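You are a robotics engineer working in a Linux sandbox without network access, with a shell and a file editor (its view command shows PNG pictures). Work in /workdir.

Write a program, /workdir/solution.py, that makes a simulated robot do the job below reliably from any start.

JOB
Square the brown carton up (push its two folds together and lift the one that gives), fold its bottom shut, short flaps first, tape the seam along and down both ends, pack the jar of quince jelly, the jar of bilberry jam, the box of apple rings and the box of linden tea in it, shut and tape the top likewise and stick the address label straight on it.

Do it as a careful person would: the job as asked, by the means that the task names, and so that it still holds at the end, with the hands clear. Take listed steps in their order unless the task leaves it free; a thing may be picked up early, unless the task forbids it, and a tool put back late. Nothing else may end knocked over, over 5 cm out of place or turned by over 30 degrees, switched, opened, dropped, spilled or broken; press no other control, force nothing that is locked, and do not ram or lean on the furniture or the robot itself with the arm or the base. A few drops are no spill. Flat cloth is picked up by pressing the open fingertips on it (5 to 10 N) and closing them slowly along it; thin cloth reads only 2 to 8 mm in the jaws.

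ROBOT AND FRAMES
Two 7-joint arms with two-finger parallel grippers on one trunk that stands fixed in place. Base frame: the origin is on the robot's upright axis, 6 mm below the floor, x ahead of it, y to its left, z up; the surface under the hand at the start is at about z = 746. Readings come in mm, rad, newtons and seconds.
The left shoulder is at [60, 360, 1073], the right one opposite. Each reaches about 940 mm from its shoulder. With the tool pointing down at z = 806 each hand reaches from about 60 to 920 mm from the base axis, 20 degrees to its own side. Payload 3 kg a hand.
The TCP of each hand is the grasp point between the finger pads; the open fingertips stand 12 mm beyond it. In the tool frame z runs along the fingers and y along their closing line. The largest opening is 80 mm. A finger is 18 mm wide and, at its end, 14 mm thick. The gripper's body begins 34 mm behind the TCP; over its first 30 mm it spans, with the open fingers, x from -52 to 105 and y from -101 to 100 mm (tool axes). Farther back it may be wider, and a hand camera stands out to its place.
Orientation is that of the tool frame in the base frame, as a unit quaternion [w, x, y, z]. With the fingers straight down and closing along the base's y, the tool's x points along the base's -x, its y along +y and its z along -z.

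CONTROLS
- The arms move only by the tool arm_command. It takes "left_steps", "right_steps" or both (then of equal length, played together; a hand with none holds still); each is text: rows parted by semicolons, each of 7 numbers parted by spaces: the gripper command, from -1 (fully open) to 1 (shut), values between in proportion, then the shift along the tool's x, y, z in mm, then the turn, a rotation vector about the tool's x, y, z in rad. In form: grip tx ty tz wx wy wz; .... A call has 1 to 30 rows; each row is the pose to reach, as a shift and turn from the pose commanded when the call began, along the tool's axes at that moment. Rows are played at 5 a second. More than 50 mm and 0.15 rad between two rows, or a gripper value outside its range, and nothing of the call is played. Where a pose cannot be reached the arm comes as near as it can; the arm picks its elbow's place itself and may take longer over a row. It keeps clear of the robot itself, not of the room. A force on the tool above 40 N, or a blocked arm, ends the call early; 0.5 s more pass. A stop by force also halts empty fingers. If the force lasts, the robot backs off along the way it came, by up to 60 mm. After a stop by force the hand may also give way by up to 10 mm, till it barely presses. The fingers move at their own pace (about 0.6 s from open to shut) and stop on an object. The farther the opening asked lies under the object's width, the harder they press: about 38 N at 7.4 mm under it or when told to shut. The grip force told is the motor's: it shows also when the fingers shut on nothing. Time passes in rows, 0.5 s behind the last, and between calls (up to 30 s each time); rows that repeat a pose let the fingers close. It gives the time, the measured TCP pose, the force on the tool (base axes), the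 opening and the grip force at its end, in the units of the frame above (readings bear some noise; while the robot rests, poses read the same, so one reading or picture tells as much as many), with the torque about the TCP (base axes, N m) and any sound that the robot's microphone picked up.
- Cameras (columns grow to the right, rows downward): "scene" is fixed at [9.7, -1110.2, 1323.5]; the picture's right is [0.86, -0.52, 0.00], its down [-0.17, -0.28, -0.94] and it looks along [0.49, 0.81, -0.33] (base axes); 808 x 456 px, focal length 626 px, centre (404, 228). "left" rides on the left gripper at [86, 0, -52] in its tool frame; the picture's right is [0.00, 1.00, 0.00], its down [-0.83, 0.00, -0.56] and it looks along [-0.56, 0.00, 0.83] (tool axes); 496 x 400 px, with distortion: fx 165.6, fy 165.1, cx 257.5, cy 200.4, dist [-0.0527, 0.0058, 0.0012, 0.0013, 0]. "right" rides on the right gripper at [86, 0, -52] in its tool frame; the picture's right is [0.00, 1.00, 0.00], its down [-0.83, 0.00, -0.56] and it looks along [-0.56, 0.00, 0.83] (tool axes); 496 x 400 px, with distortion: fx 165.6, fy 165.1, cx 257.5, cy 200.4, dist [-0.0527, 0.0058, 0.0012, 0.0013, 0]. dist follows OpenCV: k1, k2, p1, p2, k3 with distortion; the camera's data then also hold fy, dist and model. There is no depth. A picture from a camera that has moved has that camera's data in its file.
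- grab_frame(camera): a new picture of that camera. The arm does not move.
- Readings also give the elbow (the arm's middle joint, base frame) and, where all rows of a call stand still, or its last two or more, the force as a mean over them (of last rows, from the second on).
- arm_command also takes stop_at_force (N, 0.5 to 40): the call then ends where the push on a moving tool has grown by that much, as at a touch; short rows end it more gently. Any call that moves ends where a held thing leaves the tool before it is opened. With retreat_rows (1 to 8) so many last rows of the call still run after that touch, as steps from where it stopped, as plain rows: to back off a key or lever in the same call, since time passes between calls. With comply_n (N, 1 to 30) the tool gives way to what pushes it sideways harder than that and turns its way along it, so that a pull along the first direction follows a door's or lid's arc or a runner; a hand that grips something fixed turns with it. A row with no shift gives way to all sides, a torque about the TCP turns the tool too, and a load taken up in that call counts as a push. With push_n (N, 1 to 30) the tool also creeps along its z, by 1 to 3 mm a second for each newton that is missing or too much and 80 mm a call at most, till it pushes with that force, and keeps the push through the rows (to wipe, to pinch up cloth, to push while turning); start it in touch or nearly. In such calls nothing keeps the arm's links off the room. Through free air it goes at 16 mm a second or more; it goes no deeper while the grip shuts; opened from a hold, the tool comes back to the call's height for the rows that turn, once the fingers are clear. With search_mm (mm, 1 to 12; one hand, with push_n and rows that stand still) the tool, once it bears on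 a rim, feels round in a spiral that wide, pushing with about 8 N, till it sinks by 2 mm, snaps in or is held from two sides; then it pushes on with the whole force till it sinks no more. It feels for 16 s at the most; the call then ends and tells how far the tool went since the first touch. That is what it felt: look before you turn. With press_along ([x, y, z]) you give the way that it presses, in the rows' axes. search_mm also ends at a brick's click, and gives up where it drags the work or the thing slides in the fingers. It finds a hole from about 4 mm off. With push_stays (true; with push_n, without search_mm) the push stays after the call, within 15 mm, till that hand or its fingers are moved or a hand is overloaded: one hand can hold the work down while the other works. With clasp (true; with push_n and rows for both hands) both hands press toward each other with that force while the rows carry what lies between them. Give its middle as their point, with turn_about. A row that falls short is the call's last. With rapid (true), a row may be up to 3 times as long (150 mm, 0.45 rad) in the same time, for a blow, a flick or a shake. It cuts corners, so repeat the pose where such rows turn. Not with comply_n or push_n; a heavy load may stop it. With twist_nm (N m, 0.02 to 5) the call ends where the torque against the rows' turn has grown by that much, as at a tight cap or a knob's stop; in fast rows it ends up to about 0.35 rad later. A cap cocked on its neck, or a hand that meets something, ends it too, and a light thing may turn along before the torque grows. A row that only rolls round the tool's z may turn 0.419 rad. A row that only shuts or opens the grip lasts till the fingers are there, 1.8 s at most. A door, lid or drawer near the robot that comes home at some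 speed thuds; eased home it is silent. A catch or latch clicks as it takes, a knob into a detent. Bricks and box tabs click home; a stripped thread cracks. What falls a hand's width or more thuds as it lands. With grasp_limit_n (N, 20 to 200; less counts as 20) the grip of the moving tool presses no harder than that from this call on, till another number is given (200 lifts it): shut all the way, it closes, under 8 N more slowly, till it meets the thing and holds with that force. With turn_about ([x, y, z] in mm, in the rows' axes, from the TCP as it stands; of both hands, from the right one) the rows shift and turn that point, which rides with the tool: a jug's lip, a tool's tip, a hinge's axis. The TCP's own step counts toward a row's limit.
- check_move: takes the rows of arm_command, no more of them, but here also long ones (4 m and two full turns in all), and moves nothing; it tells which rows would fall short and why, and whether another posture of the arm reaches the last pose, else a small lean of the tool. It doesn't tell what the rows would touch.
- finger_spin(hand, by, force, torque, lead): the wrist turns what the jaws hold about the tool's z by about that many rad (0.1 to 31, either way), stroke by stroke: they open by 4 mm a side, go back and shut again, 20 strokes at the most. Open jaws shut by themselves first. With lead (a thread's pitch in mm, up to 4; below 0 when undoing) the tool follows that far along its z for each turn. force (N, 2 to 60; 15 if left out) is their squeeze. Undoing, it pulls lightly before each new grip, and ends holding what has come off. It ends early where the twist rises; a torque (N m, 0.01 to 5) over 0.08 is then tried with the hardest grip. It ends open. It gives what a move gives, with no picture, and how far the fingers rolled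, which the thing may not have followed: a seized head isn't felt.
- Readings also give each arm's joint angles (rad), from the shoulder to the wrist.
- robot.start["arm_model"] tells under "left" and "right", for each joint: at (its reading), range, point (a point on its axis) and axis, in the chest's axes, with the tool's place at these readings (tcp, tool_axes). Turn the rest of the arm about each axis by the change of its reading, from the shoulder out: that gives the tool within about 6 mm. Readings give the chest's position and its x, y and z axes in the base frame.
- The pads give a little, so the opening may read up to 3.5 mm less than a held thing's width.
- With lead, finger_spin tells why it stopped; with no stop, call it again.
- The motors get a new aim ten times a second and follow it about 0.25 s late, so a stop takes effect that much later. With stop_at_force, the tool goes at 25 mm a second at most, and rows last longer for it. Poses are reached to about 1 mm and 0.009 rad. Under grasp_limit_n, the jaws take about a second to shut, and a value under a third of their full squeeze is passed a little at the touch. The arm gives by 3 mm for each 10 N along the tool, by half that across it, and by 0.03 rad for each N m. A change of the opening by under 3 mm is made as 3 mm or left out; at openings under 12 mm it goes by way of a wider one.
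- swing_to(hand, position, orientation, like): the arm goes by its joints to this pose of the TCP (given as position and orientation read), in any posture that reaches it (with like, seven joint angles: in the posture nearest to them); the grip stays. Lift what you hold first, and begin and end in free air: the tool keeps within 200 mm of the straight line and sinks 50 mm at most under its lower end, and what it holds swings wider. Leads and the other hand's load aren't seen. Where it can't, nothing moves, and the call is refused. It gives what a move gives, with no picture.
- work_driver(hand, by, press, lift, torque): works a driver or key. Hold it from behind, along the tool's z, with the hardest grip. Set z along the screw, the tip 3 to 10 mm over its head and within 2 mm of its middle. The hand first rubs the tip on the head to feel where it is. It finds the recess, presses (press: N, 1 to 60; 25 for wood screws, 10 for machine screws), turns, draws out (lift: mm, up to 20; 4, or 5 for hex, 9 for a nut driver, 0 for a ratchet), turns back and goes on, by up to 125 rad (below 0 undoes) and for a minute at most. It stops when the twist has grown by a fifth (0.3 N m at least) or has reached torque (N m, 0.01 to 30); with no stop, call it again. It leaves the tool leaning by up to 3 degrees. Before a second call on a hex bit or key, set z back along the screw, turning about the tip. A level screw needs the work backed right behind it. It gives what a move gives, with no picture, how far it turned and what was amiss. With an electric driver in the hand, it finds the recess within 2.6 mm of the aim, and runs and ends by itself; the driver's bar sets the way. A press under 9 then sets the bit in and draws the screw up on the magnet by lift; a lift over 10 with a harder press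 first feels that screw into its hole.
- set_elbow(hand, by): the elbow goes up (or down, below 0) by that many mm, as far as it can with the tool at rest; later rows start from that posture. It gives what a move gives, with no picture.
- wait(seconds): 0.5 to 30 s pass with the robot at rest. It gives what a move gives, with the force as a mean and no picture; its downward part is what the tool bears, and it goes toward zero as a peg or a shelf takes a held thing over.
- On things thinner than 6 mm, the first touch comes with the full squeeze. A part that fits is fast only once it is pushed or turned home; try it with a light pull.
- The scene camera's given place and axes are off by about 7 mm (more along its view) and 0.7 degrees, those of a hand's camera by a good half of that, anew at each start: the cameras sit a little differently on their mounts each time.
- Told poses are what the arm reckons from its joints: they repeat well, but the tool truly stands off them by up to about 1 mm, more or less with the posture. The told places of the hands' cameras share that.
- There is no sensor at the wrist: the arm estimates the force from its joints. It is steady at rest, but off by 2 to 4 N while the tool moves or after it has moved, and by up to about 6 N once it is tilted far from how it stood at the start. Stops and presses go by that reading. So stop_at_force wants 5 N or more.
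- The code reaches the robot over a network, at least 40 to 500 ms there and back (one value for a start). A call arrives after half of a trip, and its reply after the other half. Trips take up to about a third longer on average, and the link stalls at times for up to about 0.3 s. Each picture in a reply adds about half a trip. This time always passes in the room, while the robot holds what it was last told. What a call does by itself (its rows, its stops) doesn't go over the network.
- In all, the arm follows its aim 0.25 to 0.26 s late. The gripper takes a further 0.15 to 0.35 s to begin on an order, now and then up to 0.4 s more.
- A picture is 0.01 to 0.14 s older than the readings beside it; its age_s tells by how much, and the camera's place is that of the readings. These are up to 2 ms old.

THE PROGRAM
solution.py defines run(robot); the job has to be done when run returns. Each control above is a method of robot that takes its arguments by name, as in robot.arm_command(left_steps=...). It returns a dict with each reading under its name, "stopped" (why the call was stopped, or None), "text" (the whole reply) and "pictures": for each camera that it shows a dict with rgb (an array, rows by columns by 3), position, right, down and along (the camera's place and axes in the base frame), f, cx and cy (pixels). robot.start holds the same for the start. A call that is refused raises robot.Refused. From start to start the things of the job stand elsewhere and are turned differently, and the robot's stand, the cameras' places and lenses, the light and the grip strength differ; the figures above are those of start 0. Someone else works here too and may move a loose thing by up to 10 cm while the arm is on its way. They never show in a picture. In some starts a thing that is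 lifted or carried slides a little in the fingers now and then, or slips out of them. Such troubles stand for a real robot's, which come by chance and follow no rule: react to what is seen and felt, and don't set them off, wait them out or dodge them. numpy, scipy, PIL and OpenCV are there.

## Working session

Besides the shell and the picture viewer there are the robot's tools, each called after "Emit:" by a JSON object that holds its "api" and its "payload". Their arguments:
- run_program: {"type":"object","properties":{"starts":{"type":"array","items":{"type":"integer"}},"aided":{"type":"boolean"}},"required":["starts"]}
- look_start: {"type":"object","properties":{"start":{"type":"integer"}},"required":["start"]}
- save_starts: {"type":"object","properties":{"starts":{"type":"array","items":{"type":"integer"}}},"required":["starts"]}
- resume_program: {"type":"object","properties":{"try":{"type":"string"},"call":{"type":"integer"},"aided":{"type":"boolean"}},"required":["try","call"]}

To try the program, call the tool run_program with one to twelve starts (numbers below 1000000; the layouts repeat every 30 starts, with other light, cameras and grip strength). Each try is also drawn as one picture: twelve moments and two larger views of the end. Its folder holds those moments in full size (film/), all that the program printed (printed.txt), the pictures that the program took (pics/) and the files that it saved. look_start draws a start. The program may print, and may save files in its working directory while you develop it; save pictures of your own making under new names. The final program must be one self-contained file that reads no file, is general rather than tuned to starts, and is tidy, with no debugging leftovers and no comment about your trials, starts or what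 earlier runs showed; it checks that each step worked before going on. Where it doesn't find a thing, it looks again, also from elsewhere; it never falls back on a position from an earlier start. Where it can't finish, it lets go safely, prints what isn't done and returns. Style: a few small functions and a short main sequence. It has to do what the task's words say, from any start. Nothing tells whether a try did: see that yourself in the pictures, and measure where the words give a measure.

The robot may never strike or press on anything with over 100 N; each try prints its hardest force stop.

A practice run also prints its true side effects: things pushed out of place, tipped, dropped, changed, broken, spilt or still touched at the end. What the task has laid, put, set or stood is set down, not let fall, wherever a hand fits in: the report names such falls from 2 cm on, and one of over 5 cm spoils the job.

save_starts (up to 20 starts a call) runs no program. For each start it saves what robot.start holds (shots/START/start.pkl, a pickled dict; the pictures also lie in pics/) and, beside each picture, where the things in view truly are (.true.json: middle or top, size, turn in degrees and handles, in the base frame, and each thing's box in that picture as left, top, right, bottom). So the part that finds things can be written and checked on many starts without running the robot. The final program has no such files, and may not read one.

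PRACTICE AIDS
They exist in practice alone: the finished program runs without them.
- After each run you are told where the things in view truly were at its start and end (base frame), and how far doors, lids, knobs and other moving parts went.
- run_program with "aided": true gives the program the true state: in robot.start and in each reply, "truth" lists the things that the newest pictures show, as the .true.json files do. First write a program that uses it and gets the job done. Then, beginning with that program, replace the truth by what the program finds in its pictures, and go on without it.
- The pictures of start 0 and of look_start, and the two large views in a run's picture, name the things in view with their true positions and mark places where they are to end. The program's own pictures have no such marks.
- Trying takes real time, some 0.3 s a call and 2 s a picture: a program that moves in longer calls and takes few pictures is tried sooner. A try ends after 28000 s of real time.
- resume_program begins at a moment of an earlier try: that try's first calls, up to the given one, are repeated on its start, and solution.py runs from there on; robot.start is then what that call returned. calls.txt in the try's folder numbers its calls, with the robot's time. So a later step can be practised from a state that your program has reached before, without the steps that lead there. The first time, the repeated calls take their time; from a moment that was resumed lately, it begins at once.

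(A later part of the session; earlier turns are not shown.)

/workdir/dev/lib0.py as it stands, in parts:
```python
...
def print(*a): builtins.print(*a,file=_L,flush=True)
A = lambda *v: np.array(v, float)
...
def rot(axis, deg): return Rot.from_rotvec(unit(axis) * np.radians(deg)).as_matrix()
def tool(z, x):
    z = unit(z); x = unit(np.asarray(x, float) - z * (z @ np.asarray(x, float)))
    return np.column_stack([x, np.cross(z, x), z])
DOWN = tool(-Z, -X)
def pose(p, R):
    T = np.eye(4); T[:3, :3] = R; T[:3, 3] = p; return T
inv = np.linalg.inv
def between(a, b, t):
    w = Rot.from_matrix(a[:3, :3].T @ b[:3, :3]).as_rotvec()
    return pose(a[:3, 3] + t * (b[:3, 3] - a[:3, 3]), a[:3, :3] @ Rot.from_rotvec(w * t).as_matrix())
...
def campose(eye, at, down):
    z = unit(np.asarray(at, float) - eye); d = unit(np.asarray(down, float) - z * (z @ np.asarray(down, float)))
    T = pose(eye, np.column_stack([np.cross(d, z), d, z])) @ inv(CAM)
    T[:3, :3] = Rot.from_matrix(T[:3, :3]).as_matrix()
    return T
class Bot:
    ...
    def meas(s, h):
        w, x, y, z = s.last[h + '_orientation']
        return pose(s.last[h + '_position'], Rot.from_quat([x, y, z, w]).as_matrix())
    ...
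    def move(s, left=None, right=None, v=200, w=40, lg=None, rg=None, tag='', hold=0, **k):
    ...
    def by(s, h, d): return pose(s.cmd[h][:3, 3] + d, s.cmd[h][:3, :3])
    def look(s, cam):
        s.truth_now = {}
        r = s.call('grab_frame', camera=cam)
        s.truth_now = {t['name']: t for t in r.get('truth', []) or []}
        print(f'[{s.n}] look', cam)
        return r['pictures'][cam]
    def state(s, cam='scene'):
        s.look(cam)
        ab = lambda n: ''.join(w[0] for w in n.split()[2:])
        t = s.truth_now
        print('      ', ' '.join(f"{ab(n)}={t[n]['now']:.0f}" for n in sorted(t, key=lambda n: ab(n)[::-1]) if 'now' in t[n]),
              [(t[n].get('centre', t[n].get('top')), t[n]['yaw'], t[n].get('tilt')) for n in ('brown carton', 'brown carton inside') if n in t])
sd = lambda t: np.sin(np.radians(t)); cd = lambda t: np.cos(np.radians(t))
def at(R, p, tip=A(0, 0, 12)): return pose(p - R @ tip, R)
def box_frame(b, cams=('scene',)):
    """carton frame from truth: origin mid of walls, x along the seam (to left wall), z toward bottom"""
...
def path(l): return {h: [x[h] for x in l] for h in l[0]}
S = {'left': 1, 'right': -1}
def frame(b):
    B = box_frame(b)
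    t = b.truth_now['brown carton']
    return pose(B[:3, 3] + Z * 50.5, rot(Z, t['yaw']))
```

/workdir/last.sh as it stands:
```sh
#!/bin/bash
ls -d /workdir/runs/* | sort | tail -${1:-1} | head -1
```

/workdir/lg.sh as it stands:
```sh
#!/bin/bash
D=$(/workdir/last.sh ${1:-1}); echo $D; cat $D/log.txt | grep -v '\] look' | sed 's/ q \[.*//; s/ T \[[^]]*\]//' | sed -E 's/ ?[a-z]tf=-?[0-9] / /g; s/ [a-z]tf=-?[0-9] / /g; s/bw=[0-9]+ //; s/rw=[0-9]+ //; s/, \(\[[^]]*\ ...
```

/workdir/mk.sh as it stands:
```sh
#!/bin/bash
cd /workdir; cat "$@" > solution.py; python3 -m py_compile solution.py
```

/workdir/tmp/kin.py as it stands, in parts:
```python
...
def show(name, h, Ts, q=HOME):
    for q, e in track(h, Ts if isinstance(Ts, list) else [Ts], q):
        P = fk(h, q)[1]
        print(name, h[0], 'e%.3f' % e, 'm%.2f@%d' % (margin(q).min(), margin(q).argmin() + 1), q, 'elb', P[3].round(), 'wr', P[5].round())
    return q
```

View /workdir/tmp/m.png

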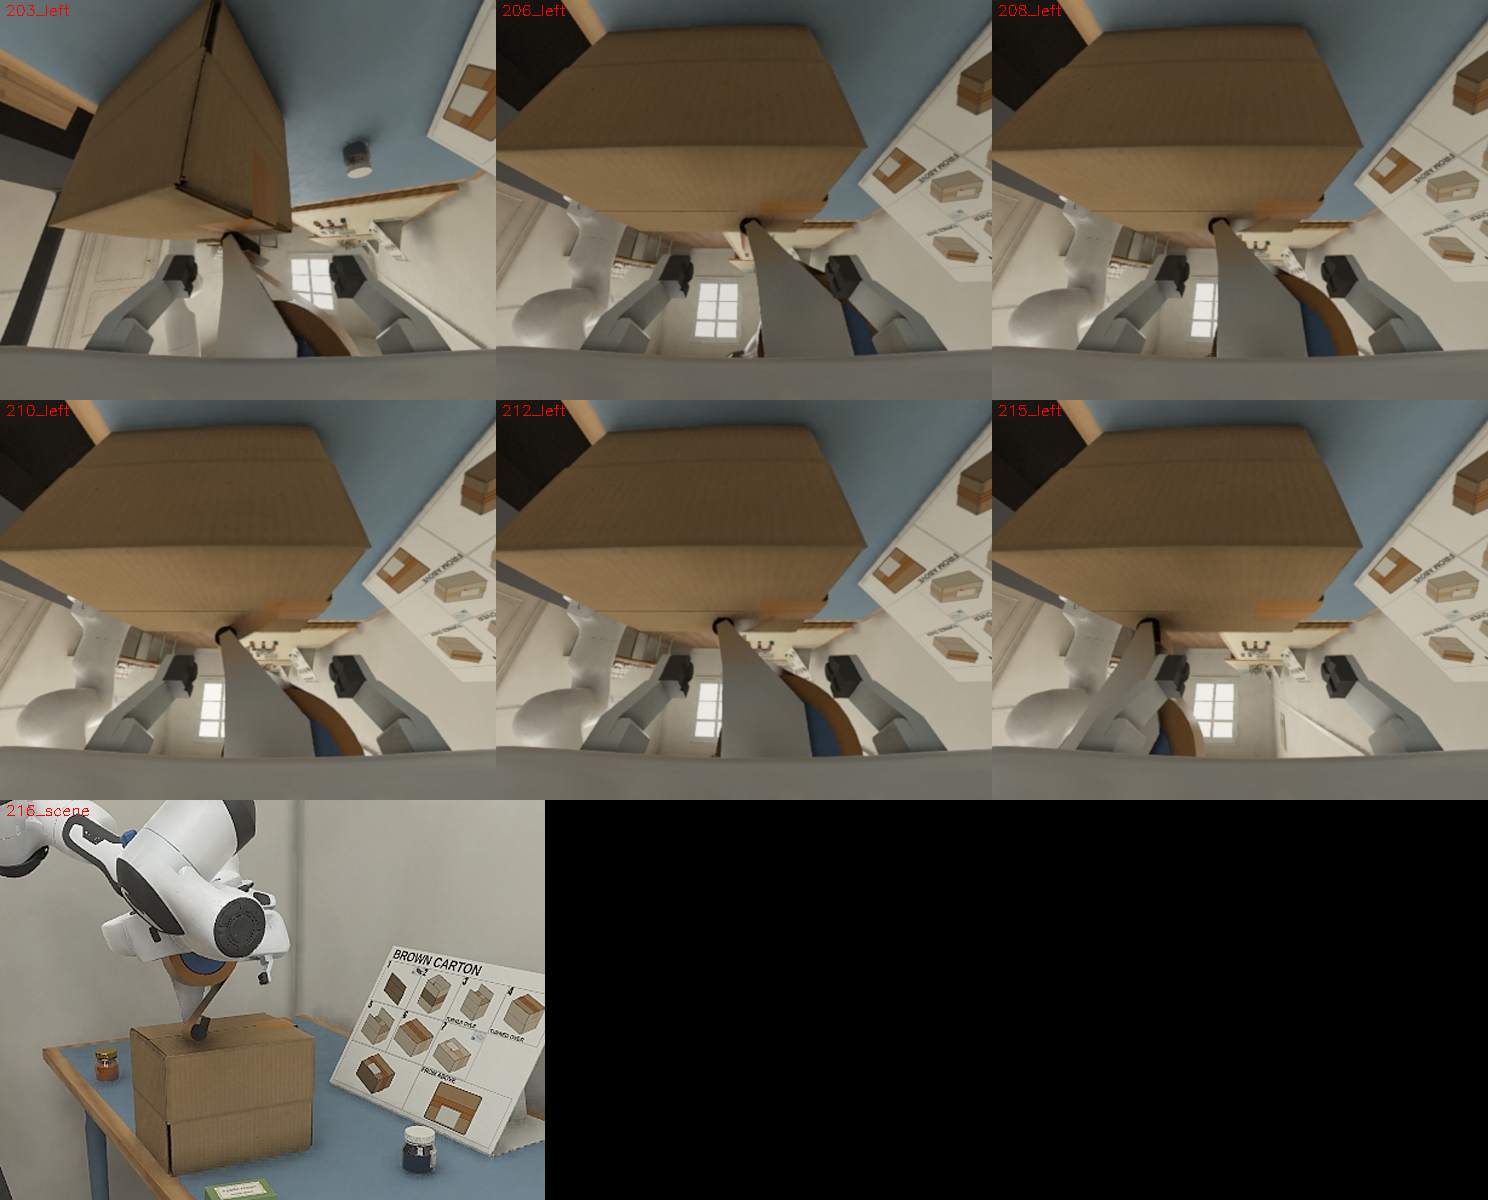

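```bash
cd /workdir && cat > dev/e16.py <<'E'
def run(robot):
    b = Bot(robot); zt = 733
    grip = pose([-45, -16.5, 2], DOWN)
    roller = (inv(grip) @ A(142.5, -51.5, 0, 1))[:3]
    O = A(509.6, 0.6, 924.5)
    def gun(x, z, al): return at(rot(Y, al) @ rot(X, 90) @ DOWN, O + A(x, 0, z), roller)
    def see(c='left'):
        b.state(c); print([(t['centre'], t['foot_top_z']) for n, t in b.truth_now.items() if 'tape' in n])
    b.move(right=gun(70, 5, 90), v=25, hold=2)
    H = lambda z: at(rot(X, -40) @ tool(-Z, Y), O + A(0, 62, z), A(9, 0, 12))
    b.move(left=[b.by('left', A(0, 0, 40)), b.by('left', A(0, 150, 60)), H(30)]); b.move(left=H(-9), v=25, hold=2); see()
    for x, al in ((40, 90), (0, 80), (-50, 60), (-110, 45)):
        b.move(right=gun(x, 5, al), v=25, hold=2); see('scene')
    b.move(right=[gun(-124 - 5 * sd(t), 5 * cd(t), 45 - t / 4.5) for t in (0, 22, 45, 68, 90)], v=20, hold=2); see('scene')
    for z in (-25, -55):
        b.move(right=gun(-127, z, 25), v=20, hold=2); see('scene')
    for al in (35, 45, 55, 65):
        b.move(right=gun(-127 - max(0, al - 45) * .35, -55, al), v=20, w=15, hold=2); see('scene')
    b.move(right=gun(-160, -55, 65), v=20, hold=2)
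    b.move(right=gun(-190, 40, 65), v=50, hold=2); see('scene')
E
./mk.sh dev/lib0.py dev/e16.py
```

```text
(no output)
```

Emit:
{"api": "resume_program", "payload": {"try": "024_start5", "call": 153, "aided": true}}

```text
start 5: the program ran to its end; ended at 333 s after 22 calls; force stops 1, the hardest at 44 N; side effects: parcel back bottom is still touched; parcel gun is still touched; picture: runs/026_start5/film.png
truly, at the start (base frame, mm): jar of quince jelly middle [427.0, 408.0, 764.0], turned 179.0 degrees; brown carton inside top [511.0, 136.0, 822.0], turned -88.0 degrees; jar of bilberry jam middle [736.0, -221.0, 764.0], turned 68.0 degrees; box of apple rings middle [432.0, -239.0, 753.0], turned -98.0 degrees; box of linden tea middle [600.0, 367.0, 751.0], turned 173.0 degrees; address label middle [751.0, 377.0, 808.0], turned -59.0 degrees; brown carton back bottom flap middle [469.0, -35.0, 745.0], turned to 0.0 degrees (shut 90.0, open 0.0); brown carton right bottom flap middle [475.0, -70.0, 738.0], turned to -0.0 degrees (shut 90.0, open 0.0); brown carton back wall middle [563.0, -31.0, 745.0], turned to 178.0 degrees (shut 90.0, open 0.0); brown carton right wall middle [565.0, -67.0, 738.0], turned to 2.0 degrees (shut 90.0, open 0.0); brown carton left bottom flap middle [464.0, 170.0, 742.0], turned to 0.0 degrees (shut 90.0, open 0.0); brown carton left wall middle [554.0, 173.0, 742.0], turned to 2.0 degrees (shut 90.0, open 0.0); brown carton front bottom flap middle [462.0, 134.0, 735.0], turned to 0.0 degrees (shut 90.0, open 0.0); brown carton left top flap middle [644.0, 177.0, 742.0], turned to 0.0 degrees (shut 90.0, open 0.0); brown carton back top flap middle [657.0, -27.0, 745.0], turned to 0.0 degrees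 (shut 90.0, open 0.0); label feeder middle [773.0, 390.0, 771.0], turned -59.0 degrees
truly, at the end (base frame, mm): brown carton middle [552.0, -76.0, 870.0], turned 8.0 degrees; jar of quince jelly middle [427.0, 408.0, 764.0], turned 179.0 degrees; brown carton inside top [540.0, 10.0, 914.0], turned 8.0 degrees; jar of bilberry jam middle [736.0, -221.0, 764.0], turned 68.0 degrees; box of apple rings middle [432.0, -239.0, 753.0], turned -98.0 degrees; brown carton back bottom flap middle [534.0, 53.0, 921.0], turned to 88.6 degrees (shut 90.0, open 0.0); blue tape gun middle [296.0, 1.0, 1014.0], turned -4.0 degrees; brown carton back wall middle [527.0, 96.0, 870.0], turned to 90.2 degrees (shut 90.0, open 0.0); brown carton left bottom flap middle [462.0, -1.0, 917.0], turned to 89.6 degrees (shut 90.0, open 0.0); brown carton front bottom flap middle [546.0, -33.0, 922.0], turned to 88.3 degrees (shut 90.0, open 0.0); brown carton left wall middle [419.0, -8.0, 870.0], turned to 89.8 degrees (shut 90.0, open 0.0); brown carton back top flap middle [527.0, 97.0, 776.0], turned to -1.7 degrees (shut 90.0, open 0.0); brown carton left top flap middle [419.0, -8.0, 780.0], turned to -0.0 degrees (shut 90.0, open 0.0); brown carton front top flap middle [552.0, -76.0, 776.0], turned to 0.4 degrees (shut 90.0, open 0.0); leaflet middle [938.0, -20.0, 866.0], turned -84.0 degrees
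truly, parts that move: brown carton back bottom flap turns from 90 (shut) to 0 (open) degrees: 0 at the start, 0 to 88.6 on the way, 88.6 at the end; brown carton right bottom flap turns from 90 (shut) to 0 (open) degrees: -0 at the start, -0 to 89.6 on the way, 89.6 at the end; brown carton back wall turns from 90 (shut) to 0 (open) degrees: 178 at the start, 90.1 to 178 on the way, 90.2 at the end; brown carton right wall turns from 90 (shut) to 0 (open) degrees: 2 at the start, 2 to 89.6 on the way, 89.6 at the end; brown carton left bottom flap turns from 90 (shut) to 0 (open) degrees: 0 at the start, 0 to 89.6 on the way, 89.6 at the end; brown carton left wall turns from 90 (shut) to 0 (open) degrees: 2 at the start, 2 to 89.9 on the way, 89.8 at the end; brown carton front bottom flap turns from 90 (shut) to 0 (open) degrees: 0 at the start, 0 to 88.4 on the way, 88.3 at the end; brown carton left top flap turns from 90 (shut) to 0 (open) degrees: 0 at the start, 0 to 0 on the way, -0 at the end
```

```bash
cd /workdir && ./lg.sh; CROP=150,30,550,330 ./show.py -1 4 300 scene:-12:
```

```text
/workdir/runs/026_start5
[1] t=283.7 
 r [614.5, -1.1, 1121.4] err [-0.1 0.3 4.4] 0.4 F [1.3, -0.3, 8.6] gap 21.8 40.9
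 ## heard: rip
[2] t=288.4 
 l [508.9, 63.3, 967.5] err [-0.7 -0.1 -2. ] 0.3 F [0, -0.8, 0.7] gap 80.0 0.1
[3] t=291.2 
 l [509.3, 63.2, 937.5] err [-0.3 -0.2 7. ] 0.6 F [-2, 0.8, 24.5] gap 80.0 0.1
 bbf=88 fbf=88 lbf=90 lw=90 [([509, -86, 870], 0, 90)]
[([631, 0, 1078], [924, 1232])]
[5] t=294.3 
 r [584, 0.1, 1121.2] err [-0.6 1.5 4.2] 0.5 F [1.7, 1.2, 5.4] gap 21.8 40.7
 ## heard: rip
 bbf=88 fbf=88 lbf=90 lw=90 [([509, -86, 870], 0, 90)]
[([601, 1, 1078], [924, 1232])]
[7] t=299.1 
 r [511.1, 0.1, 1124] err [-0.4 1.5 3.8] 0.6 F [-0.3, 2, 6.4] gap 21.8 41.2
 ## heard: rip, rip
 bbf=88 fbf=88 lbf=90 lw=90 [([509, -86, 870], 0, 90)]
[([536, 2, 1085], [922, 1247])]
[9] t=305.8 
 r [395.3, 0.2, 1111.7] err [-0.9 1.6 2.3] 0.9 F [0.5, 0.5, 4.5] gap 21.8 40.8
 ## heard: rip, rip, rip
 bbf=88 fbf=88 lbf=90 lw=90 [([509, -86, 870], 0, 90)]
[([433, 1, 1084], [920, 1247])]
[11] t=312.0 
 r [291.1, -0.2, 1088.1] err [-0.7 1.2 1.3] 1.0 F [-0.5, -1.3, 5.5] gap 21.8 41.4
 ## heard: rip, rip, rip
 bbf=88 fbf=88 lbf=90 lw=90 [([509, -86, 870], 0, 90)]
[([335, 1, 1071], [919, 1222])]
[13] t=318.6 
 r [224.6, 0.5, 1034.5] err [-0.9 1.9 -1. ] 0.3 F [-2.3, 0.3, -3.5] gap 21.8 40.8
 bbf=88 fbf=88 lbf=90 lw=90 [([509, -86, 870], 0, 90)]
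[([271, 1, 1031], [910, 1153])]
[15] t=321.8 
 r [220.2, 2.2, 1017] err [-7.3 3.6 6.5] 3.0 F [-25.8, -0.3, 19.9] gap 23.0 41.0
 bbf=89 fbf=88 lbf=90 lw=90 [([513, -85, 870], 0, 90)]
[([266, 3, 1020], [912, 1128])]
[17] t=325.3 
 r [217.6, 1.9, 985] err [-9.9 3.3 4.5] 3.6 F [-30.3, -2.4, 16] gap 26.5 40.5
 bbf=89 fbf=88 lbf=90 lw=90 [([526, -82, 870], 3, 90)]
[([260, 2, 997], [914, 1080])]
[19] t=329.0 
 r [239.9, 1.7, 1011.8] err [-9.2 3.1 6.1] 3.2 F [-30, -1.1, 21.6] gap 27.3 40.8
 bbf=89 fbf=88 lbf=90 lw=90 [([543, -78, 870], 7, 90)]
[([283, 1, 1017], [912, 1121])]
[21] t=331.8 STOP stopped in row 7 (right hand): the force on the tool passed its limit at 44 N (the readings are from after the stop); the commanded pose is now the measured one
 r [256.7, 2.2, 1026.4] err [-18.1 3.6 -0.4] 6.6 F [0.6, -1.5, -2.5] gap 23.0 40.6
 bbf=89 fbf=88 lbf=90 lw=90 [([552, -76, 870], 8, 90)]
```

View /workdir/tmp/m.png

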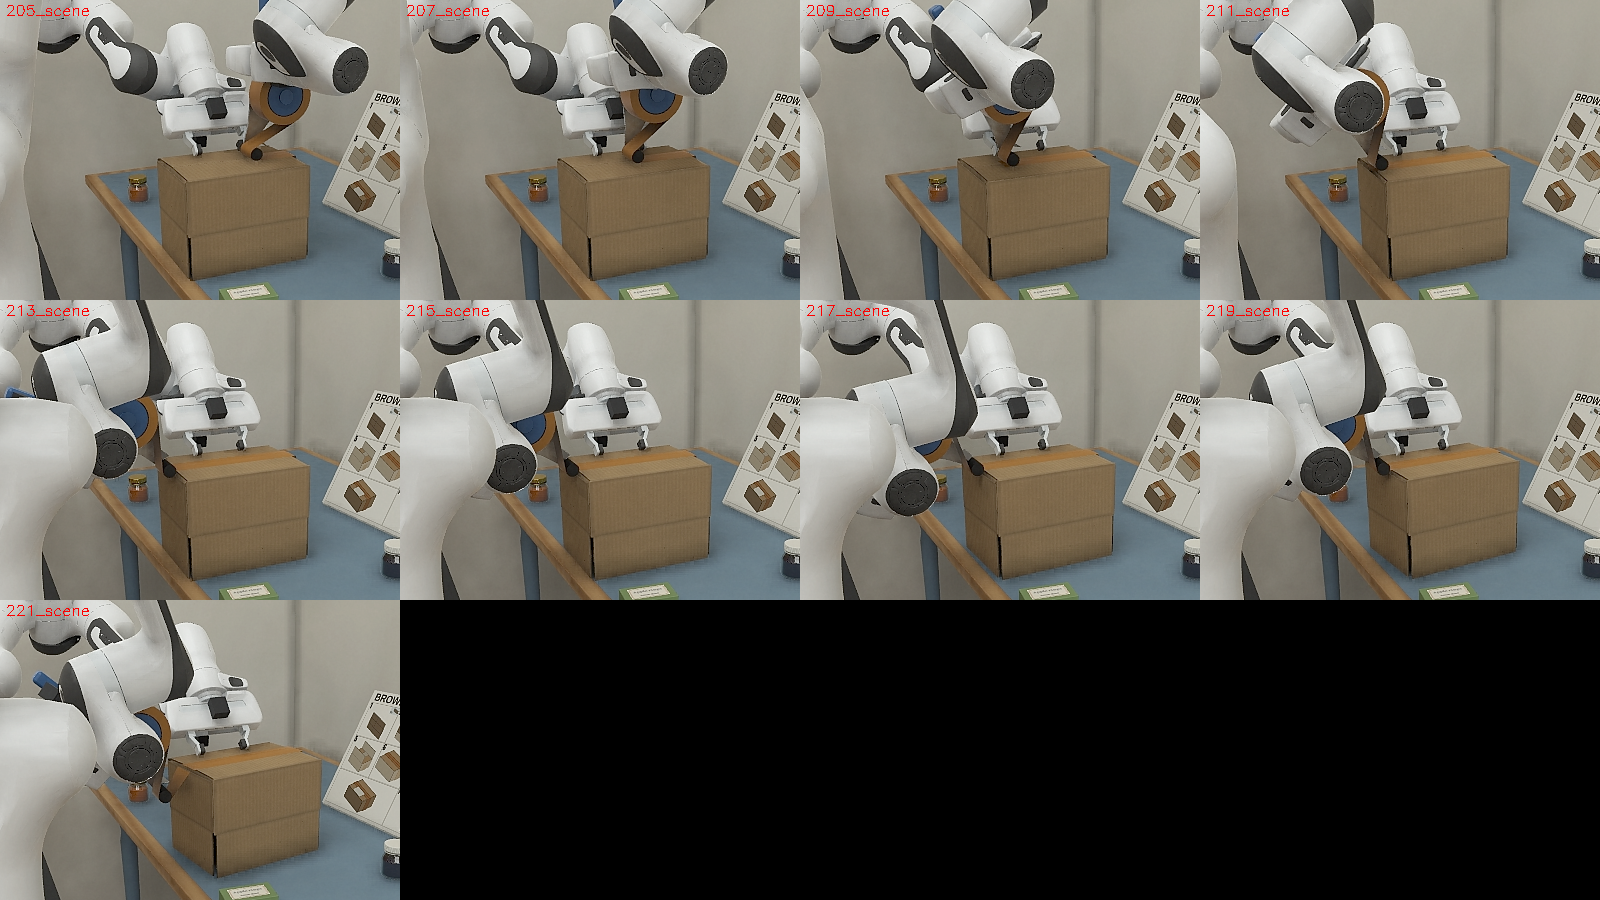

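```bash
cd /workdir && cat > dev/e17.py <<'E'
def run(robot):
    b = Bot(robot); zt = 733
    grip = pose([-45, -16.5, 2], DOWN)
    roller = (inv(grip) @ A(142.5, -51.5, 0, 1))[:3]
    O = A(509.6, 0.6, 924.5)
    def gun(x, z, al): return at(rot(Y, al) @ rot(X, 90) @ DOWN, O + A(x, 0, z), roller)
    def see(c='left'):
        b.state(c); print([(t['centre'], t['foot_top_z']) for n, t in b.truth_now.items() if 'tape' in n], (b.meas('right') @ [*roller, 1])[:3] - O)
    b.move(right=[gun(-120, 6, 40), gun(-128, 5, 30), gun(-134, -2, 20), gun(-135, -11, 12)], v=20, w=20, hold=2); see('scene')
    for z in (-12, -30, -55):
        b.move(right=gun(-130, z, 12), v=20, hold=2); see('scene')
    for al in (25, 35, 45, 55, 65):
        b.move(right=gun(-132 - max(0, al - 45) * .4, -55, al), v=20, w=15, hold=2); see('scene')
    b.move(right=gun(-160, -55, 65), v=20, hold=2)
    b.move(right=gun(-190, 40, 65), v=50, hold=2); see('scene')
    b.move(right=b.by('right', A(0, -200, 60)), left=b.by('left', A(0, 0, 80)), v=80, hold=2); see('scene')
    b.move(left=campose(O + A(-210, 0, 90), O + A(-110, 0, -10), X)); see()
    b.move(left=campose(O + A(0, 0, 160), O + A(0, 0, -10), X)); see()
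E
./mk.sh dev/lib0.py dev/e17.py
```

```text
(no output)
```

Emit:
{"api": "resume_program", "payload": {"try": "026_start5", "call": 165, "aided": true}}

```text
start 5: the program ran to its end; ended at 360 s after 24 calls; force stops 0; side effects: parcel gun is still touched; picture: runs/027_start5/film.png
truly, at the start (base frame, mm): jar of quince jelly middle [427.0, 408.0, 764.0], turned 179.0 degrees; brown carton inside top [511.0, 136.0, 822.0], turned -88.0 degrees; jar of bilberry jam middle [736.0, -221.0, 764.0], turned 68.0 degrees; box of apple rings middle [432.0, -239.0, 753.0], turned -98.0 degrees; box of linden tea middle [600.0, 367.0, 751.0], turned 173.0 degrees; address label middle [751.0, 377.0, 808.0], turned -59.0 degrees; brown carton back bottom flap middle [469.0, -35.0, 745.0], turned to 0.0 degrees (shut 90.0, open 0.0); brown carton right bottom flap middle [475.0, -70.0, 738.0], turned to -0.0 degrees (shut 90.0, open 0.0); brown carton back wall middle [563.0, -31.0, 745.0], turned to 178.0 degrees (shut 90.0, open 0.0); brown carton right wall middle [565.0, -67.0, 738.0], turned to 2.0 degrees (shut 90.0, open 0.0); brown carton left bottom flap middle [464.0, 170.0, 742.0], turned to 0.0 degrees (shut 90.0, open 0.0); brown carton left wall middle [554.0, 173.0, 742.0], turned to 2.0 degrees (shut 90.0, open 0.0); brown carton front bottom flap middle [462.0, 134.0, 735.0], turned to 0.0 degrees (shut 90.0, open 0.0); brown carton left top flap middle [644.0, 177.0, 742.0], turned to 0.0 degrees (shut 90.0, open 0.0); brown carton back top flap middle [657.0, -27.0, 745.0], turned to 0.0 degrees (shut 90.0, open 0.0); label feeder middle [773.0, 390.0, 771.0], turned -59.0 degrees
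truly, at the end (base frame, mm): brown carton middle [509.0, -85.0, 870.0], turned 0.0 degrees; jar of quince jelly middle [427.0, 408.0, 764.0], turned 179.0 degrees; brown carton inside top [509.0, 2.0, 914.0], turned 0.0 degrees; jar of bilberry jam middle [736.0, -221.0, 764.0], turned 68.0 degrees; box of apple rings middle [432.0, -239.0, 753.0], turned -98.0 degrees; box of linden tea middle [600.0, 367.0, 751.0], turned 173.0 degrees; address label middle [751.0, 377.0, 808.0], turned -59.0 degrees; blue tape gun middle [307.0, -186.0, 1171.0], turned 0.0 degrees; brown carton back bottom flap middle [510.0, 45.0, 921.0], turned to 88.7 degrees (shut 90.0, open 0.0); brown carton left bottom flap middle [431.0, 2.0, 917.0], turned to 89.6 degrees (shut 90.0, open 0.0); brown carton right bottom flap middle [588.0, 2.0, 917.0], turned to 89.7 degrees (shut 90.0, open 0.0); brown carton front bottom flap middle [509.0, -42.0, 922.0], turned to 88.3 degrees (shut 90.0, open 0.0); brown carton back wall middle [511.0, 89.0, 870.0], turned to 90.4 degrees (shut 90.0, open 0.0); brown carton left wall middle [388.0, 2.0, 870.0], turned to 89.6 degrees (shut 90.0, open 0.0); brown carton right wall middle [632.0, 1.0, 870.0], turned to 89.6 degrees (shut 90.0, open 0.0); brown carton left top flap middle [388.0, 2.0, 780.0], turned to -0.0 degrees (shut 90.0, open 0.0)
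truly, parts that move: brown carton back bottom flap turns from 90 (shut) to 0 (open) degrees: 0 at the start, 0 to 88.7 on the way, 88.7 at the end; brown carton right bottom flap turns from 90 (shut) to 0 (open) degrees: -0 at the start, -0 to 89.7 on the way, 89.7 at the end; brown carton back wall turns from 90 (shut) to 0 (open) degrees: 178 at the start, 90.3 to 178 on the way, 90.4 at the end; brown carton right wall turns from 90 (shut) to 0 (open) degrees: 2 at the start, 2 to 89.6 on the way, 89.6 at the end; brown carton left bottom flap turns from 90 (shut) to 0 (open) degrees: 0 at the start, 0 to 89.6 on the way, 89.6 at the end; brown carton left wall turns from 90 (shut) to 0 (open) degrees: 2 at the start, 2 to 89.7 on the way, 89.6 at the end; brown carton front bottom flap turns from 90 (shut) to 0 (open) degrees: 0 at the start, 0 to 88.4 on the way, 88.3 at the end; brown carton left top flap turns from 90 (shut) to 0 (open) degrees: 0 at the start, 0 to 0 on the way, -0 at the end
```

```bash
cd /workdir && ./lg.sh; CROP=150,30,550,330 ./show.py -1 4 330 scene:-10: left:-2:
```

```text
/workdir/runs/027_start5
[1] t=319.4 
 r [207.6, -0.8, 1011.7] err [-0.9 0.6 -0.5] 1.0 F [0.8, 0.2, -1.7] gap 21.8 40.8
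[2] t=322.1 
 r [197, -1.6, 986.5] err [-1.5 -0.2 -0.2] 0.9 F [-0.8, 0.2, -4] gap 21.8 40.2
 bbf=89 fbf=88 lbf=90 rbf=90 lw=90 [([509, -86, 870], 0, 90)]
[([243, 0, 994], [898, 1089])] [-137.7 -0.4 -14. ]
[4] t=324.4 
 r [201.3, -1.2, 985.5] err [-2.2 0.2 -0.2] 1.0 F [-2.6, 0.2, -3.6] gap 21.8 40.8
 ## heard: rip
 bbf=89 fbf=88 lbf=90 rbf=90 lw=90 [([509, -86, 870], 0, 90)]
[([247, 0, 992], [897, 1088])] [-133.5 0.4 -15.3]
[6] t=327.2 
 r [201.3, -0.5, 967.6] err [-2.2 0.9 -0.1] 1.2 F [-1.8, -2.1, -2.1] gap 21.8 41.1
 bbf=89 fbf=88 lbf=90 rbf=90 lw=90 [([509, -86, 870], 0, 90)]
[([247, 0, 974], [879, 1070])] [-133.7 1. -33.6]
[8] t=330.5 
 r [201.3, -0.8, 943.2] err [-2.2 0.6 0.5] 1.2 F [-0.8, 1.1, -0.3] gap 21.8 41.1
 bbf=89 fbf=88 lbf=90 rbf=90 lw=90 [([509, -86, 870], 0, 90)]
[([248, 0, 950], [854, 1046])] [-133.7 0.7 -58. ]
[10] t=334.5 
 r [220.8, -1.3, 980.8] err [-1.7 0.1 0.3] 0.9 F [-0.5, -1.2, -2.3] gap 21.8 40.5
 bbf=89 fbf=88 lbf=90 rbf=90 lw=90 [([509, -86, 870], 0, 90)]
[([267, 0, 977], [854, 1100])] [-135.4 0.6 -57.1]
[12] t=338.2 
 r [242.8, -0.9, 1005.5] err [-1.3 0.5 -0.2] 0.7 F [-0.9, -2.3, -2.8] gap 21.8 41.4
 bbf=89 fbf=88 lbf=90 rbf=90 lw=90 [([509, -86, 870], 0, 90)]
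[([288, 0, 994], [854, 1135])] [-134.9 0.7 -56.8]
[14] t=341.9 
 r [268.3, -1.5, 1026] err [-1.5 -0.1 -0.8] 0.7 F [-0.4, 0.5, -2.4] gap 21.8 40.8
 ## heard: rip
 bbf=89 fbf=88 lbf=90 rbf=90 lw=90 [([509, -86, 870], 0, 90)]
[([311, 0, 1007], [853, 1161])] [-135.3 0.4 -57.1]
[16] t=345.3 
 r [294, -0.8, 1041.9] err [-0.7 0.6 -1.3] 0.9 F [-0.6, -1.2, -2.5] gap 21.8 40.9
 ## heard: snap
 bbf=89 fbf=88 lbf=90 rbf=90 lw=90 [([509, -86, 870], 0, 90)]
[([333, 0, 1016], [854, 1178])] [-139.2 1.7 -57.3]
[18] t=348.7 
 r [319.6, -1.3, 1054] err [-2.5 0.1 -0.2] 1.4 F [-7.9, 0.5, 1.9] gap 21.8 40.4
 bbf=89 fbf=88 lbf=90 rbf=90 lw=90 [([509, -86, 870], 0, 90)]
[([353, 0, 1021], [856, 1187])] [-146.8 0.9 -56.3]
[20] t=351.6 
 r [301.5, -1.6, 1052.9] err [-0.6 -0.2 -1.3] 0.8 F [-0.6, 0.6, -1.7] gap 21.8 40.5
[21] t=354.9 
 r [272.6, -1.6, 1148] err [ 0.5 -0.2 -1.2] 0.8 F [-1.3, 0.6, -1.3] gap 21.8 40.8
 bbf=89 fbf=88 lbf=90 rbf=90 lw=90 [([509, -86, 870], 0, 90)]
[([306, 0, 1116], [950, 1281])] [-191.9 0.2 38.2]
[23] t=359.1 
 l [509.9, 62.9, 1008.4] err [ 0.5 -0.5 -8.9] 0.5 F [-0.3, 0.8, 0.4] gap 80.0 0.2
 r [273.8, -187.4, 1203.3] err [ 1.7 14. -5.9] 0.7 F [-1.2, 0.7, -2.9] gap 21.8 40.7
 ## right hand out of reach, approached as far as the arm can: row 14 (row 14: joint 2, 5, 6 at its end (1 is at the shoulder); short by 15.0 mm and 0.0 rad)
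 bbf=89 fbf=88 lbf=90 rbf=90 lw=90 [([509, -85, 870], 0, 90)]
```

View /workdir/tmp/m.png

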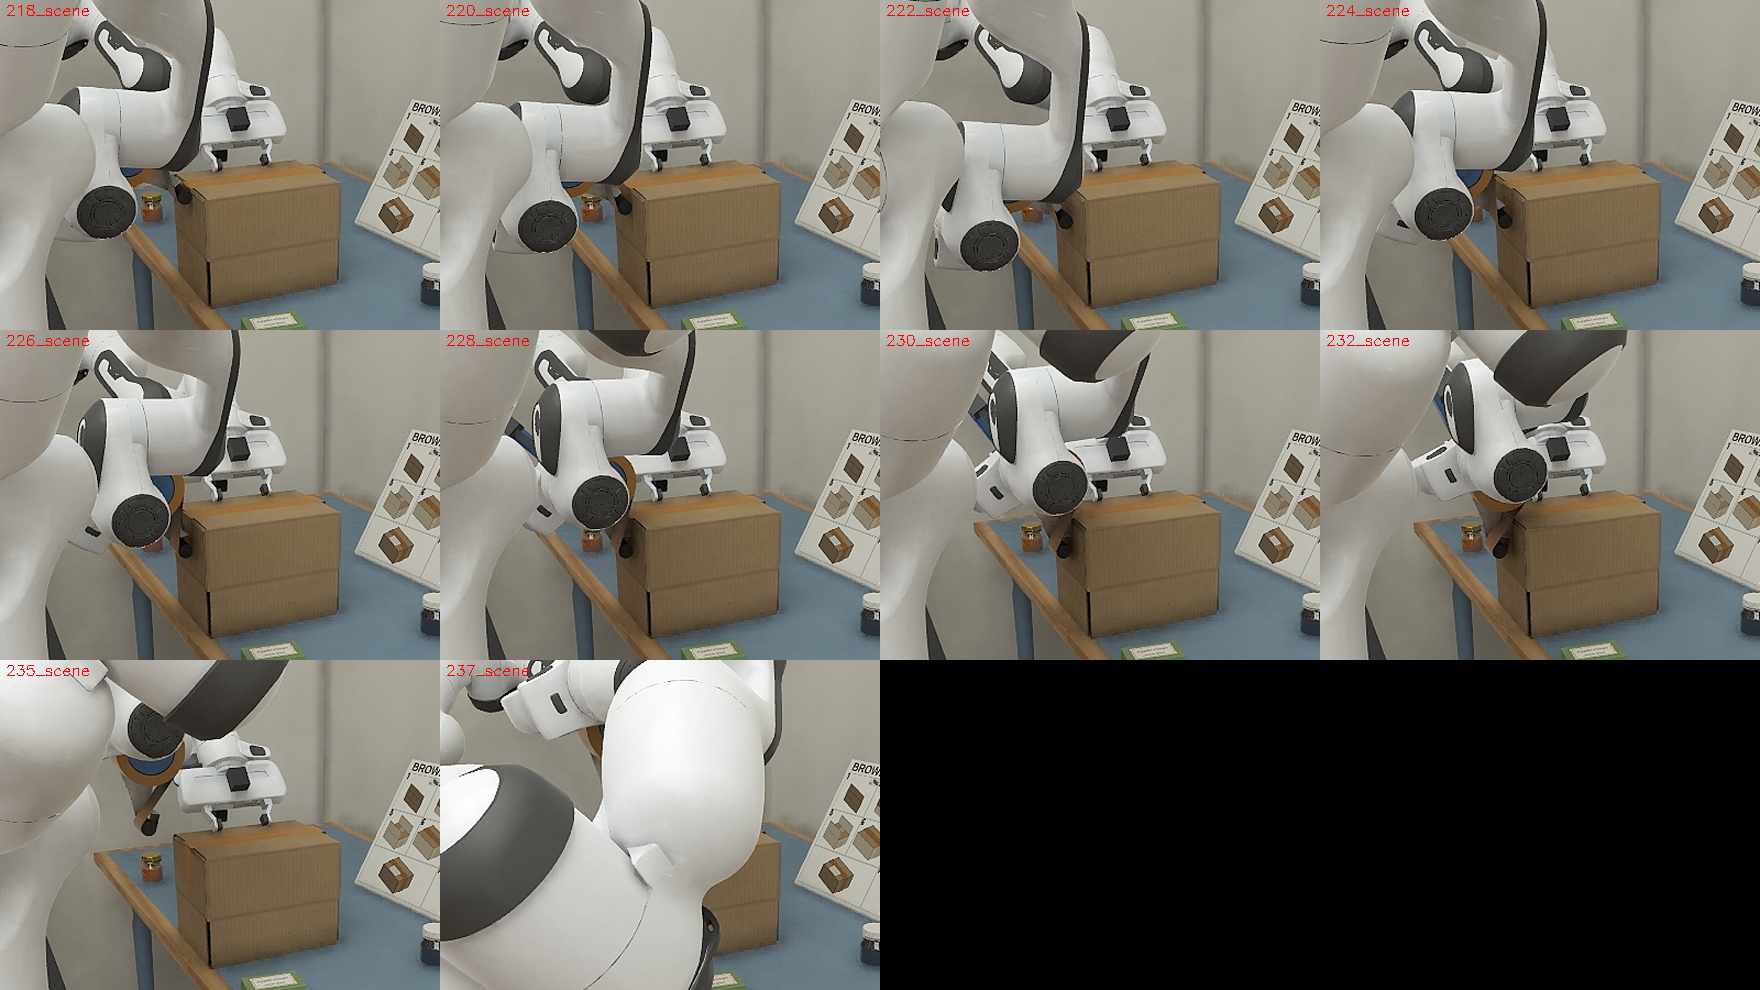

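```bash
cd /workdir && cat > tmp/k2.py <<'E'
from kin import *
for x in (450,510,560):
  for h,s in (('left',1),('right',-1)):
    Ts=[at(rot(Y,r)@tool(-s*Y,Z),A(x,s*w,733+z)) for r,z,w in ((-90,300,200),(-180,116,160),(-180,116,120),(-180,165,120),(-90,165,120),(0,165,120),(0,75,120),(0,75,170))]
    if h=='left': show('flip %d'%x,h,Ts)
E
cd tmp && python3 k2.py; cd ..; cat > dev/e18.py <<'E'
def run(robot):
    b = Bot(robot); zt = 733
    grip = pose([-45, -16.5, 2], DOWN)
    roller = (inv(grip) @ A(142.5, -51.5, 0, 1))[:3]
    O = A(509.6, 0.6, 924.5)
    def gun(x, z, al): return at(rot(Y, al) @ rot(X, 90) @ DOWN, O + A(x, 0, z), roller)
    up = lambda T, h: pose(T[:3, 3] + Z * h, T[:3, :3])
    T = pose([664, -372, 762], rot(Z, 12)) @ grip
    b.move(left=b.by('left', A(0, 100, 100)))
    b.move(right=[gun(50, 60, 65), up(T, 320), up(T, 20)]); b.move(right=up(T, 0), v=25, hold=1); b.move(rg=50, hold=2); b.move(right=up(T, 250))
    b.move(left=campose(O + A(-210, 0, 110), O + A(-110, 0, -10), X)); b.look('left')
    b.move(left=campose(O + A(0, 0, 160), O + A(0, 0, -10), X)); b.look('left')
    C = frame(b); C[2, 3] = 920.5; C = C @ pose([0, 0, 0], rot(Z, 180))
    F = {'right': np.eye(4), 'left': pose([0, 0, 0], rot(Z, 180))}
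    RV = rot(X, 15) @ tool(-Z, -Y)
    def press(h, t, dz=0, r=68): return C @ F[h] @ at(RV, A(-85 + r * sd(t) - 4 * cd(t), -85, r * cd(t) + 4 * sd(t) - dz), A(9, -12, 12))
    b.move(left=press('left', 90, -60), lg=0, rg=0); b.move(right=press('right', 90, -60))
    b.move(**{h: press(h, 90, -10) for h in S}); b.move(**{h: press(h, 90, 4) for h in S}, v=20, hold=2)
    C0 = C; C1 = pose([510, 0, C[2, 3]], rot(Z, 90)); l = []
    for t in np.linspace(0, 1, 10)[1:]:
        C = between(C0, C1, t); l.append({h: press(h, 90, 4) for h in S})
    b.move(**path(l), w=30, hold=2); b.move(**{h: press(h, 90, -60) for h in S}); C = frame(b)
    c = C[:3, 3]
    def hands(z, roll, half): return {h: at(rot(Y, roll) @ tool(-s * Y, Z), A(c[0], c[1] + s * half, zt + z)) for h, s in S.items()}
    b.move(**path([hands(300, -180, 190), hands(116, -180, 170), hands(116, -180, 135)]), lg=80, rg=80); b.state()
    b.move(**hands(116, -180, 120), v=20, hold=2); b.state()
    b.move(**path([hands(165, r, 120) for r in (-180, -135, -90)]), v=100, hold=1); b.state()
    b.move(**path([hands(165, r, 120) for r in (-45, 0)] + [hands(90, 0, 120)]), v=100, hold=1); box_frame(b)
    b.move(**hands(74, 0, 120), v=25, hold=2); b.state()
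    b.move(**path([hands(74, 0, 170), hands(300, 0, 190)]), v=100, hold=2); box_frame(b)
    b.move(**{h: pose([510, s * 250, zt + 330], DOWN) for h, s in S.items()}); box_frame(b); b.look('left'); b.look('right')
E
./mk.sh dev/lib0.py dev/e18.py
```

```text
flip 450 l e0.000 m0.43@4 [ 0.22 -0.02 -0.39  2.61  1.42  1.65 -1.02] elb [ 135.  375. 1391.] wr [ 404.  419. 1108.]
flip 450 l e0.000 m0.60@4 [ 0.24  0.56 -0.28  2.44  1.6   1.72 -2.98] elb [ 294.  326. 1298.] wr [436. 379. 936.]
flip 450 l e0.000 m0.59@4 [ 0.29  0.55 -0.22  2.44  1.69  1.67 -2.97] elb [ 290.  310. 1300.] wr [435. 339. 936.]
flip 450 l e0.000 m0.53@4 [ 0.3   0.39 -0.24  2.51  1.67  1.64 -2.89] elb [ 252.  320. 1334.] wr [428. 339. 983.]
flip 450 l e0.000 m0.53@4 [ 0.28  0.39 -0.22  2.51  1.67  1.63 -1.32] elb [ 253.  323. 1334.] wr [428. 339. 983.]
flip 450 l e0.000 m0.53@4 [ 0.26  0.39 -0.2   2.51  1.66  1.63  0.25] elb [ 253.  326. 1334.] wr [428. 339. 983.]
flip 450 l e0.000 m0.66@4 [ 0.24  0.68 -0.17  2.37  1.69  1.67  0.11] elb [ 318.  311. 1268.] wr [440. 339. 895.]
flip 450 l e0.000 m0.67@4 [ 0.18  0.69 -0.24  2.37  1.58  1.72  0.1 ] elb [ 322.  332. 1266.] wr [441. 389. 896.]
flip 510 l e0.000 m0.62@4 [ 0.14  0.13 -0.29  2.42  1.47  1.68 -0.98] elb [ 181.  367. 1376.] wr [ 461.  419. 1106.]
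flip 510 l e0.000 m0.76@7 [ 0.15  0.62 -0.2   2.27  1.59  1.68 -2.88] elb [ 310.  338. 1282.] wr [487. 379. 934.]
flip 510 l e0.000 m0.77@4 [ 0.2   0.62 -0.15  2.27  1.67  1.63 -2.88] elb [ 307.  323. 1283.] wr [487. 339. 934.]
flip 510 l e0.000 m0.70@4 [ 0.21  0.48 -0.16  2.33  1.66  1.62 -2.8 ] elb [ 276.  328. 1316.] wr [481. 339. 981.]
flip 510 l e0.000 m0.70@4 [ 0.19  0.48 -0.14  2.33  1.65  1.61 -1.23] elb [ 276.  331. 1316.] wr [481. 339. 981.]
flip 510 l e0.000 m0.70@4 [ 0.17  0.48 -0.12  2.33  1.65  1.6   0.34] elb [ 276.  333. 1316.] wr [481. 339. 981.]
flip 510 l e0.000 m0.83@4 [ 0.15  0.74 -0.1   2.2   1.66  1.62  0.21] elb [ 331.  327. 1252.] wr [492. 339. 894.]
flip 510 l e0.000 m0.84@4 [ 0.1   0.74 -0.16  2.2   1.57  1.68  0.21] elb [ 334.  347. 1251.] wr [492. 389. 894.]
flip 560 l e0.000 m0.78@4 [ 0.07  0.24 -0.21  2.26  1.49  1.69 -0.93] elb [ 215.  366. 1360.] wr [ 508.  419. 1104.]
flip 560 l e0.000 m0.85@7 [ 0.09  0.69 -0.13  2.11  1.59  1.66 -2.8 ] elb [ 324.  348. 1265.] wr [530. 379. 932.]
flip 560 l e0.000 m0.85@7 [ 0.13  0.69 -0.09  2.11  1.65  1.6  -2.8 ] elb [ 323.  333. 1265.] wr [530. 339. 932.]
flip 560 l e0.000 m0.86@4 [ 0.14  0.56 -0.1   2.18  1.64  1.6  -2.73] elb [ 296.  335. 1298.] wr [525. 339. 979.]
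flip 560 l e0.000 m0.86@4 [ 0.12  0.56 -0.08  2.18  1.64  1.59 -1.16] elb [ 296.  338. 1298.] wr [525. 339. 979.]
flip 560 l e0.000 m0.86@4 [ 0.1   0.56 -0.06  2.18  1.63  1.58  0.41] elb [ 296.  341. 1298.] wr [525. 339. 979.]
flip 560 l e0.000 m0.93@2 [ 0.1   0.8  -0.05  2.05  1.64  1.59  0.3 ] elb [ 343.  337. 1235.] wr [534. 339. 892.]
flip 560 l e0.000 m0.93@2 [ 0.04  0.8  -0.1   2.05  1.56  1.65  0.3 ] elb [ 344.  357. 1234.] wr [534. 389. 892.]
```

Emit:
{"api": "resume_program", "payload": {"try": "027_start5", "call": 187, "aided": true}}

```text
start 5: the program ran to its end; ended at 386 s after 13 calls; force stops 0; side effects: none; picture: runs/028_start5/film.png
truly, at the start (base frame, mm): jar of quince jelly middle [427.0, 408.0, 764.0], turned 179.0 degrees; brown carton inside top [511.0, 136.0, 822.0], turned -88.0 degrees; jar of bilberry jam middle [736.0, -221.0, 764.0], turned 68.0 degrees; box of apple rings middle [432.0, -239.0, 753.0], turned -98.0 degrees; box of linden tea middle [600.0, 367.0, 751.0], turned 173.0 degrees; address label middle [751.0, 377.0, 808.0], turned -59.0 degrees; brown carton back bottom flap middle [469.0, -35.0, 745.0], turned to 0.0 degrees (shut 90.0, open 0.0); brown carton right bottom flap middle [475.0, -70.0, 738.0], turned to -0.0 degrees (shut 90.0, open 0.0); brown carton back wall middle [563.0, -31.0, 745.0], turned to 178.0 degrees (shut 90.0, open 0.0); brown carton right wall middle [565.0, -67.0, 738.0], turned to 2.0 degrees (shut 90.0, open 0.0); brown carton left bottom flap middle [464.0, 170.0, 742.0], turned to 0.0 degrees (shut 90.0, open 0.0); brown carton left wall middle [554.0, 173.0, 742.0], turned to 2.0 degrees (shut 90.0, open 0.0); brown carton front bottom flap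 middle [462.0, 134.0, 735.0], turned to 0.0 degrees (shut 90.0, open 0.0); brown carton left top flap middle [644.0, 177.0, 742.0], turned to 0.0 degrees (shut 90.0, open 0.0); brown carton back top flap middle [657.0, -27.0, 745.0], turned to 0.0 degrees (shut 90.0, open 0.0); label feeder middle [773.0, 390.0, 771.0], turned -59.0 degrees
truly, at the end (base frame, mm): brown carton middle [510.0, -79.0, 870.0], turned 0.0 degrees; jar of quince jelly middle [427.0, 408.0, 764.0], turned 179.0 degrees; brown carton inside top [509.0, 8.0, 914.0], turned 0.0 degrees; jar of bilberry jam middle [736.0, -221.0, 764.0], turned 68.0 degrees; box of apple rings middle [432.0, -239.0, 753.0], turned -98.0 degrees; box of linden tea middle [600.0, 367.0, 751.0], turned 173.0 degrees; address label middle [751.0, 377.0, 808.0], turned -59.0 degrees; brown carton front bottom flap middle [509.0, -36.0, 922.0], turned to 88.3 degrees (shut 90.0, open 0.0); brown carton left bottom flap middle [431.0, 7.0, 917.0], turned to 89.6 degrees (shut 90.0, open 0.0); brown carton back bottom flap middle [510.0, 51.0, 921.0], turned to 88.7 degrees (shut 90.0, open 0.0); brown carton right bottom flap middle [589.0, 8.0, 917.0], turned to 89.7 degrees (shut 90.0, open 0.0); brown carton left wall middle [388.0, 7.0, 870.0], turned to 89.6 degrees (shut 90.0, open 0.0); brown carton back wall middle [510.0, 95.0, 870.0], turned to 90.4 degrees (shut 90.0, open 0.0); brown carton right wall middle [632.0, 8.0, 870.0], turned to 89.6 degrees (shut 90.0, open 0.0); brown carton front top flap middle [510.0, -79.0, 776.0], turned to 0.0 degrees (shut 90.0, open 0.0); brown carton left top flap middle [388.0, 7.0, 780.0], turned to -0.0 degrees (shut 90.0, open 0.0)
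truly, parts that move: brown carton back bottom flap turns from 90 (shut) to 0 (open) degrees: 0 at the start, 0 to 88.7 on the way, 88.7 at the end; brown carton right bottom flap turns from 90 (shut) to 0 (open) degrees: -0 at the start, -0 to 89.7 on the way, 89.7 at the end; brown carton back wall turns from 90 (shut) to 0 (open) degrees: 178 at the start, 90.4 to 178 on the way, 90.4 at the end; brown carton right wall turns from 90 (shut) to 0 (open) degrees: 2 at the start, 2 to 89.6 on the way, 89.6 at the end; brown carton left bottom flap turns from 90 (shut) to 0 (open) degrees: 0 at the start, 0 to 89.6 on the way, 89.6 at the end; brown carton left wall turns from 90 (shut) to 0 (open) degrees: 2 at the start, 2 to 89.6 on the way, 89.6 at the end; brown carton front bottom flap turns from 90 (shut) to 0 (open) degrees: 0 at the start, 0 to 88.4 on the way, 88.3 at the end; brown carton left top flap turns from 90 (shut) to 0 (open) degrees: 0 at the start, 0 to 0 on the way, -0 at the end
```

```bash
cd /workdir && ./lg.sh; CROP=150,30,550,330 ./show.py -1 4 330 left:-3:-1 scene:-7: left:-1 right:-1
```

```text
/workdir/runs/028_start5
[1] t=357.1 
 l [509.2, 163.1, 1029.4] err [-0.3 -0.2 -7.9] 0.4 F [-0.2, -0.7, 2] gap 80.0 0.0
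[2] t=364.0 
 r [623, -397, 783.9] err [-0.4 0.5 -0.1] 0.5 F [2.3, 2.2, -3.2] gap 21.8 41.3
[3] t=365.8 
 r [623.1, -396.9, 763.5] err [-0.3 0.6 -0.5] 0.1 F [1.4, 1.3, -4.9] gap 21.8 41.3
[4] t=367.9 
 r [622.9, -396.5, 762.4] err [-0.5 1. -1.6] 0.2 F [0.8, 1.6, -1.5] gap 49.9 0.0
[5] t=370.2 
 r [623.3, -397.2, 1012.7] err [-0.1 0.3 -1.3] 0.3 F [1, 0.6, -0.9] gap 49.9 0.0
[6] t=373.6 
 l [389.3, 0.5, 981.5] err [-1. -0.1 -9.7] 0.6 F [0, 1.4, -0.5] gap 80.0 0.1
[8] t=376.3 
 l [551.3, 0.2, 984.2] err [-0.3 -0.4 -9. ] 0.6 F [-0.7, -1.4, -1.2] gap 80.0 0.0
 bbf=89 fbf=88 lbf=90 rbf=90 lw=90 [([510, -79, 870], 0, 90)]
box [510.3 7.4 869.4] [[-1, -0.003, -0.002], [0.003, -1, 0.004], [-0.002, 0.004, 1]] 6 2.4
[11] t=381.1 
 l [481.1, -72.7, 988.4] err [ -0.2 -0.7 -10. ] 1.0 F [0.5, 1.6, -0.6] gap 0.0 31.9
 r [624, -396.8, 1012.4] err [ 0.6 0.7 -1.6] 0.4 F [2.2, 0.6, -0.5] gap 0.0 29.0
[12] t=384.9 
 r [593.2, -220.3, 1007.5] err [ 53.9 -307.1 9.1] 64.9 F [3.3, 2.4, 0.1] gap 0.0 29.6
 ## right hand out of reach, approached as far as the arm can: row 5 (row 5: the arm would meet the other arm; short by 8.0 mm and 0.035 rad)
 bbf=89 fbf=88 lbf=90 rbf=90 lw=90 [([510, -79, 870], 0, 90)]
```

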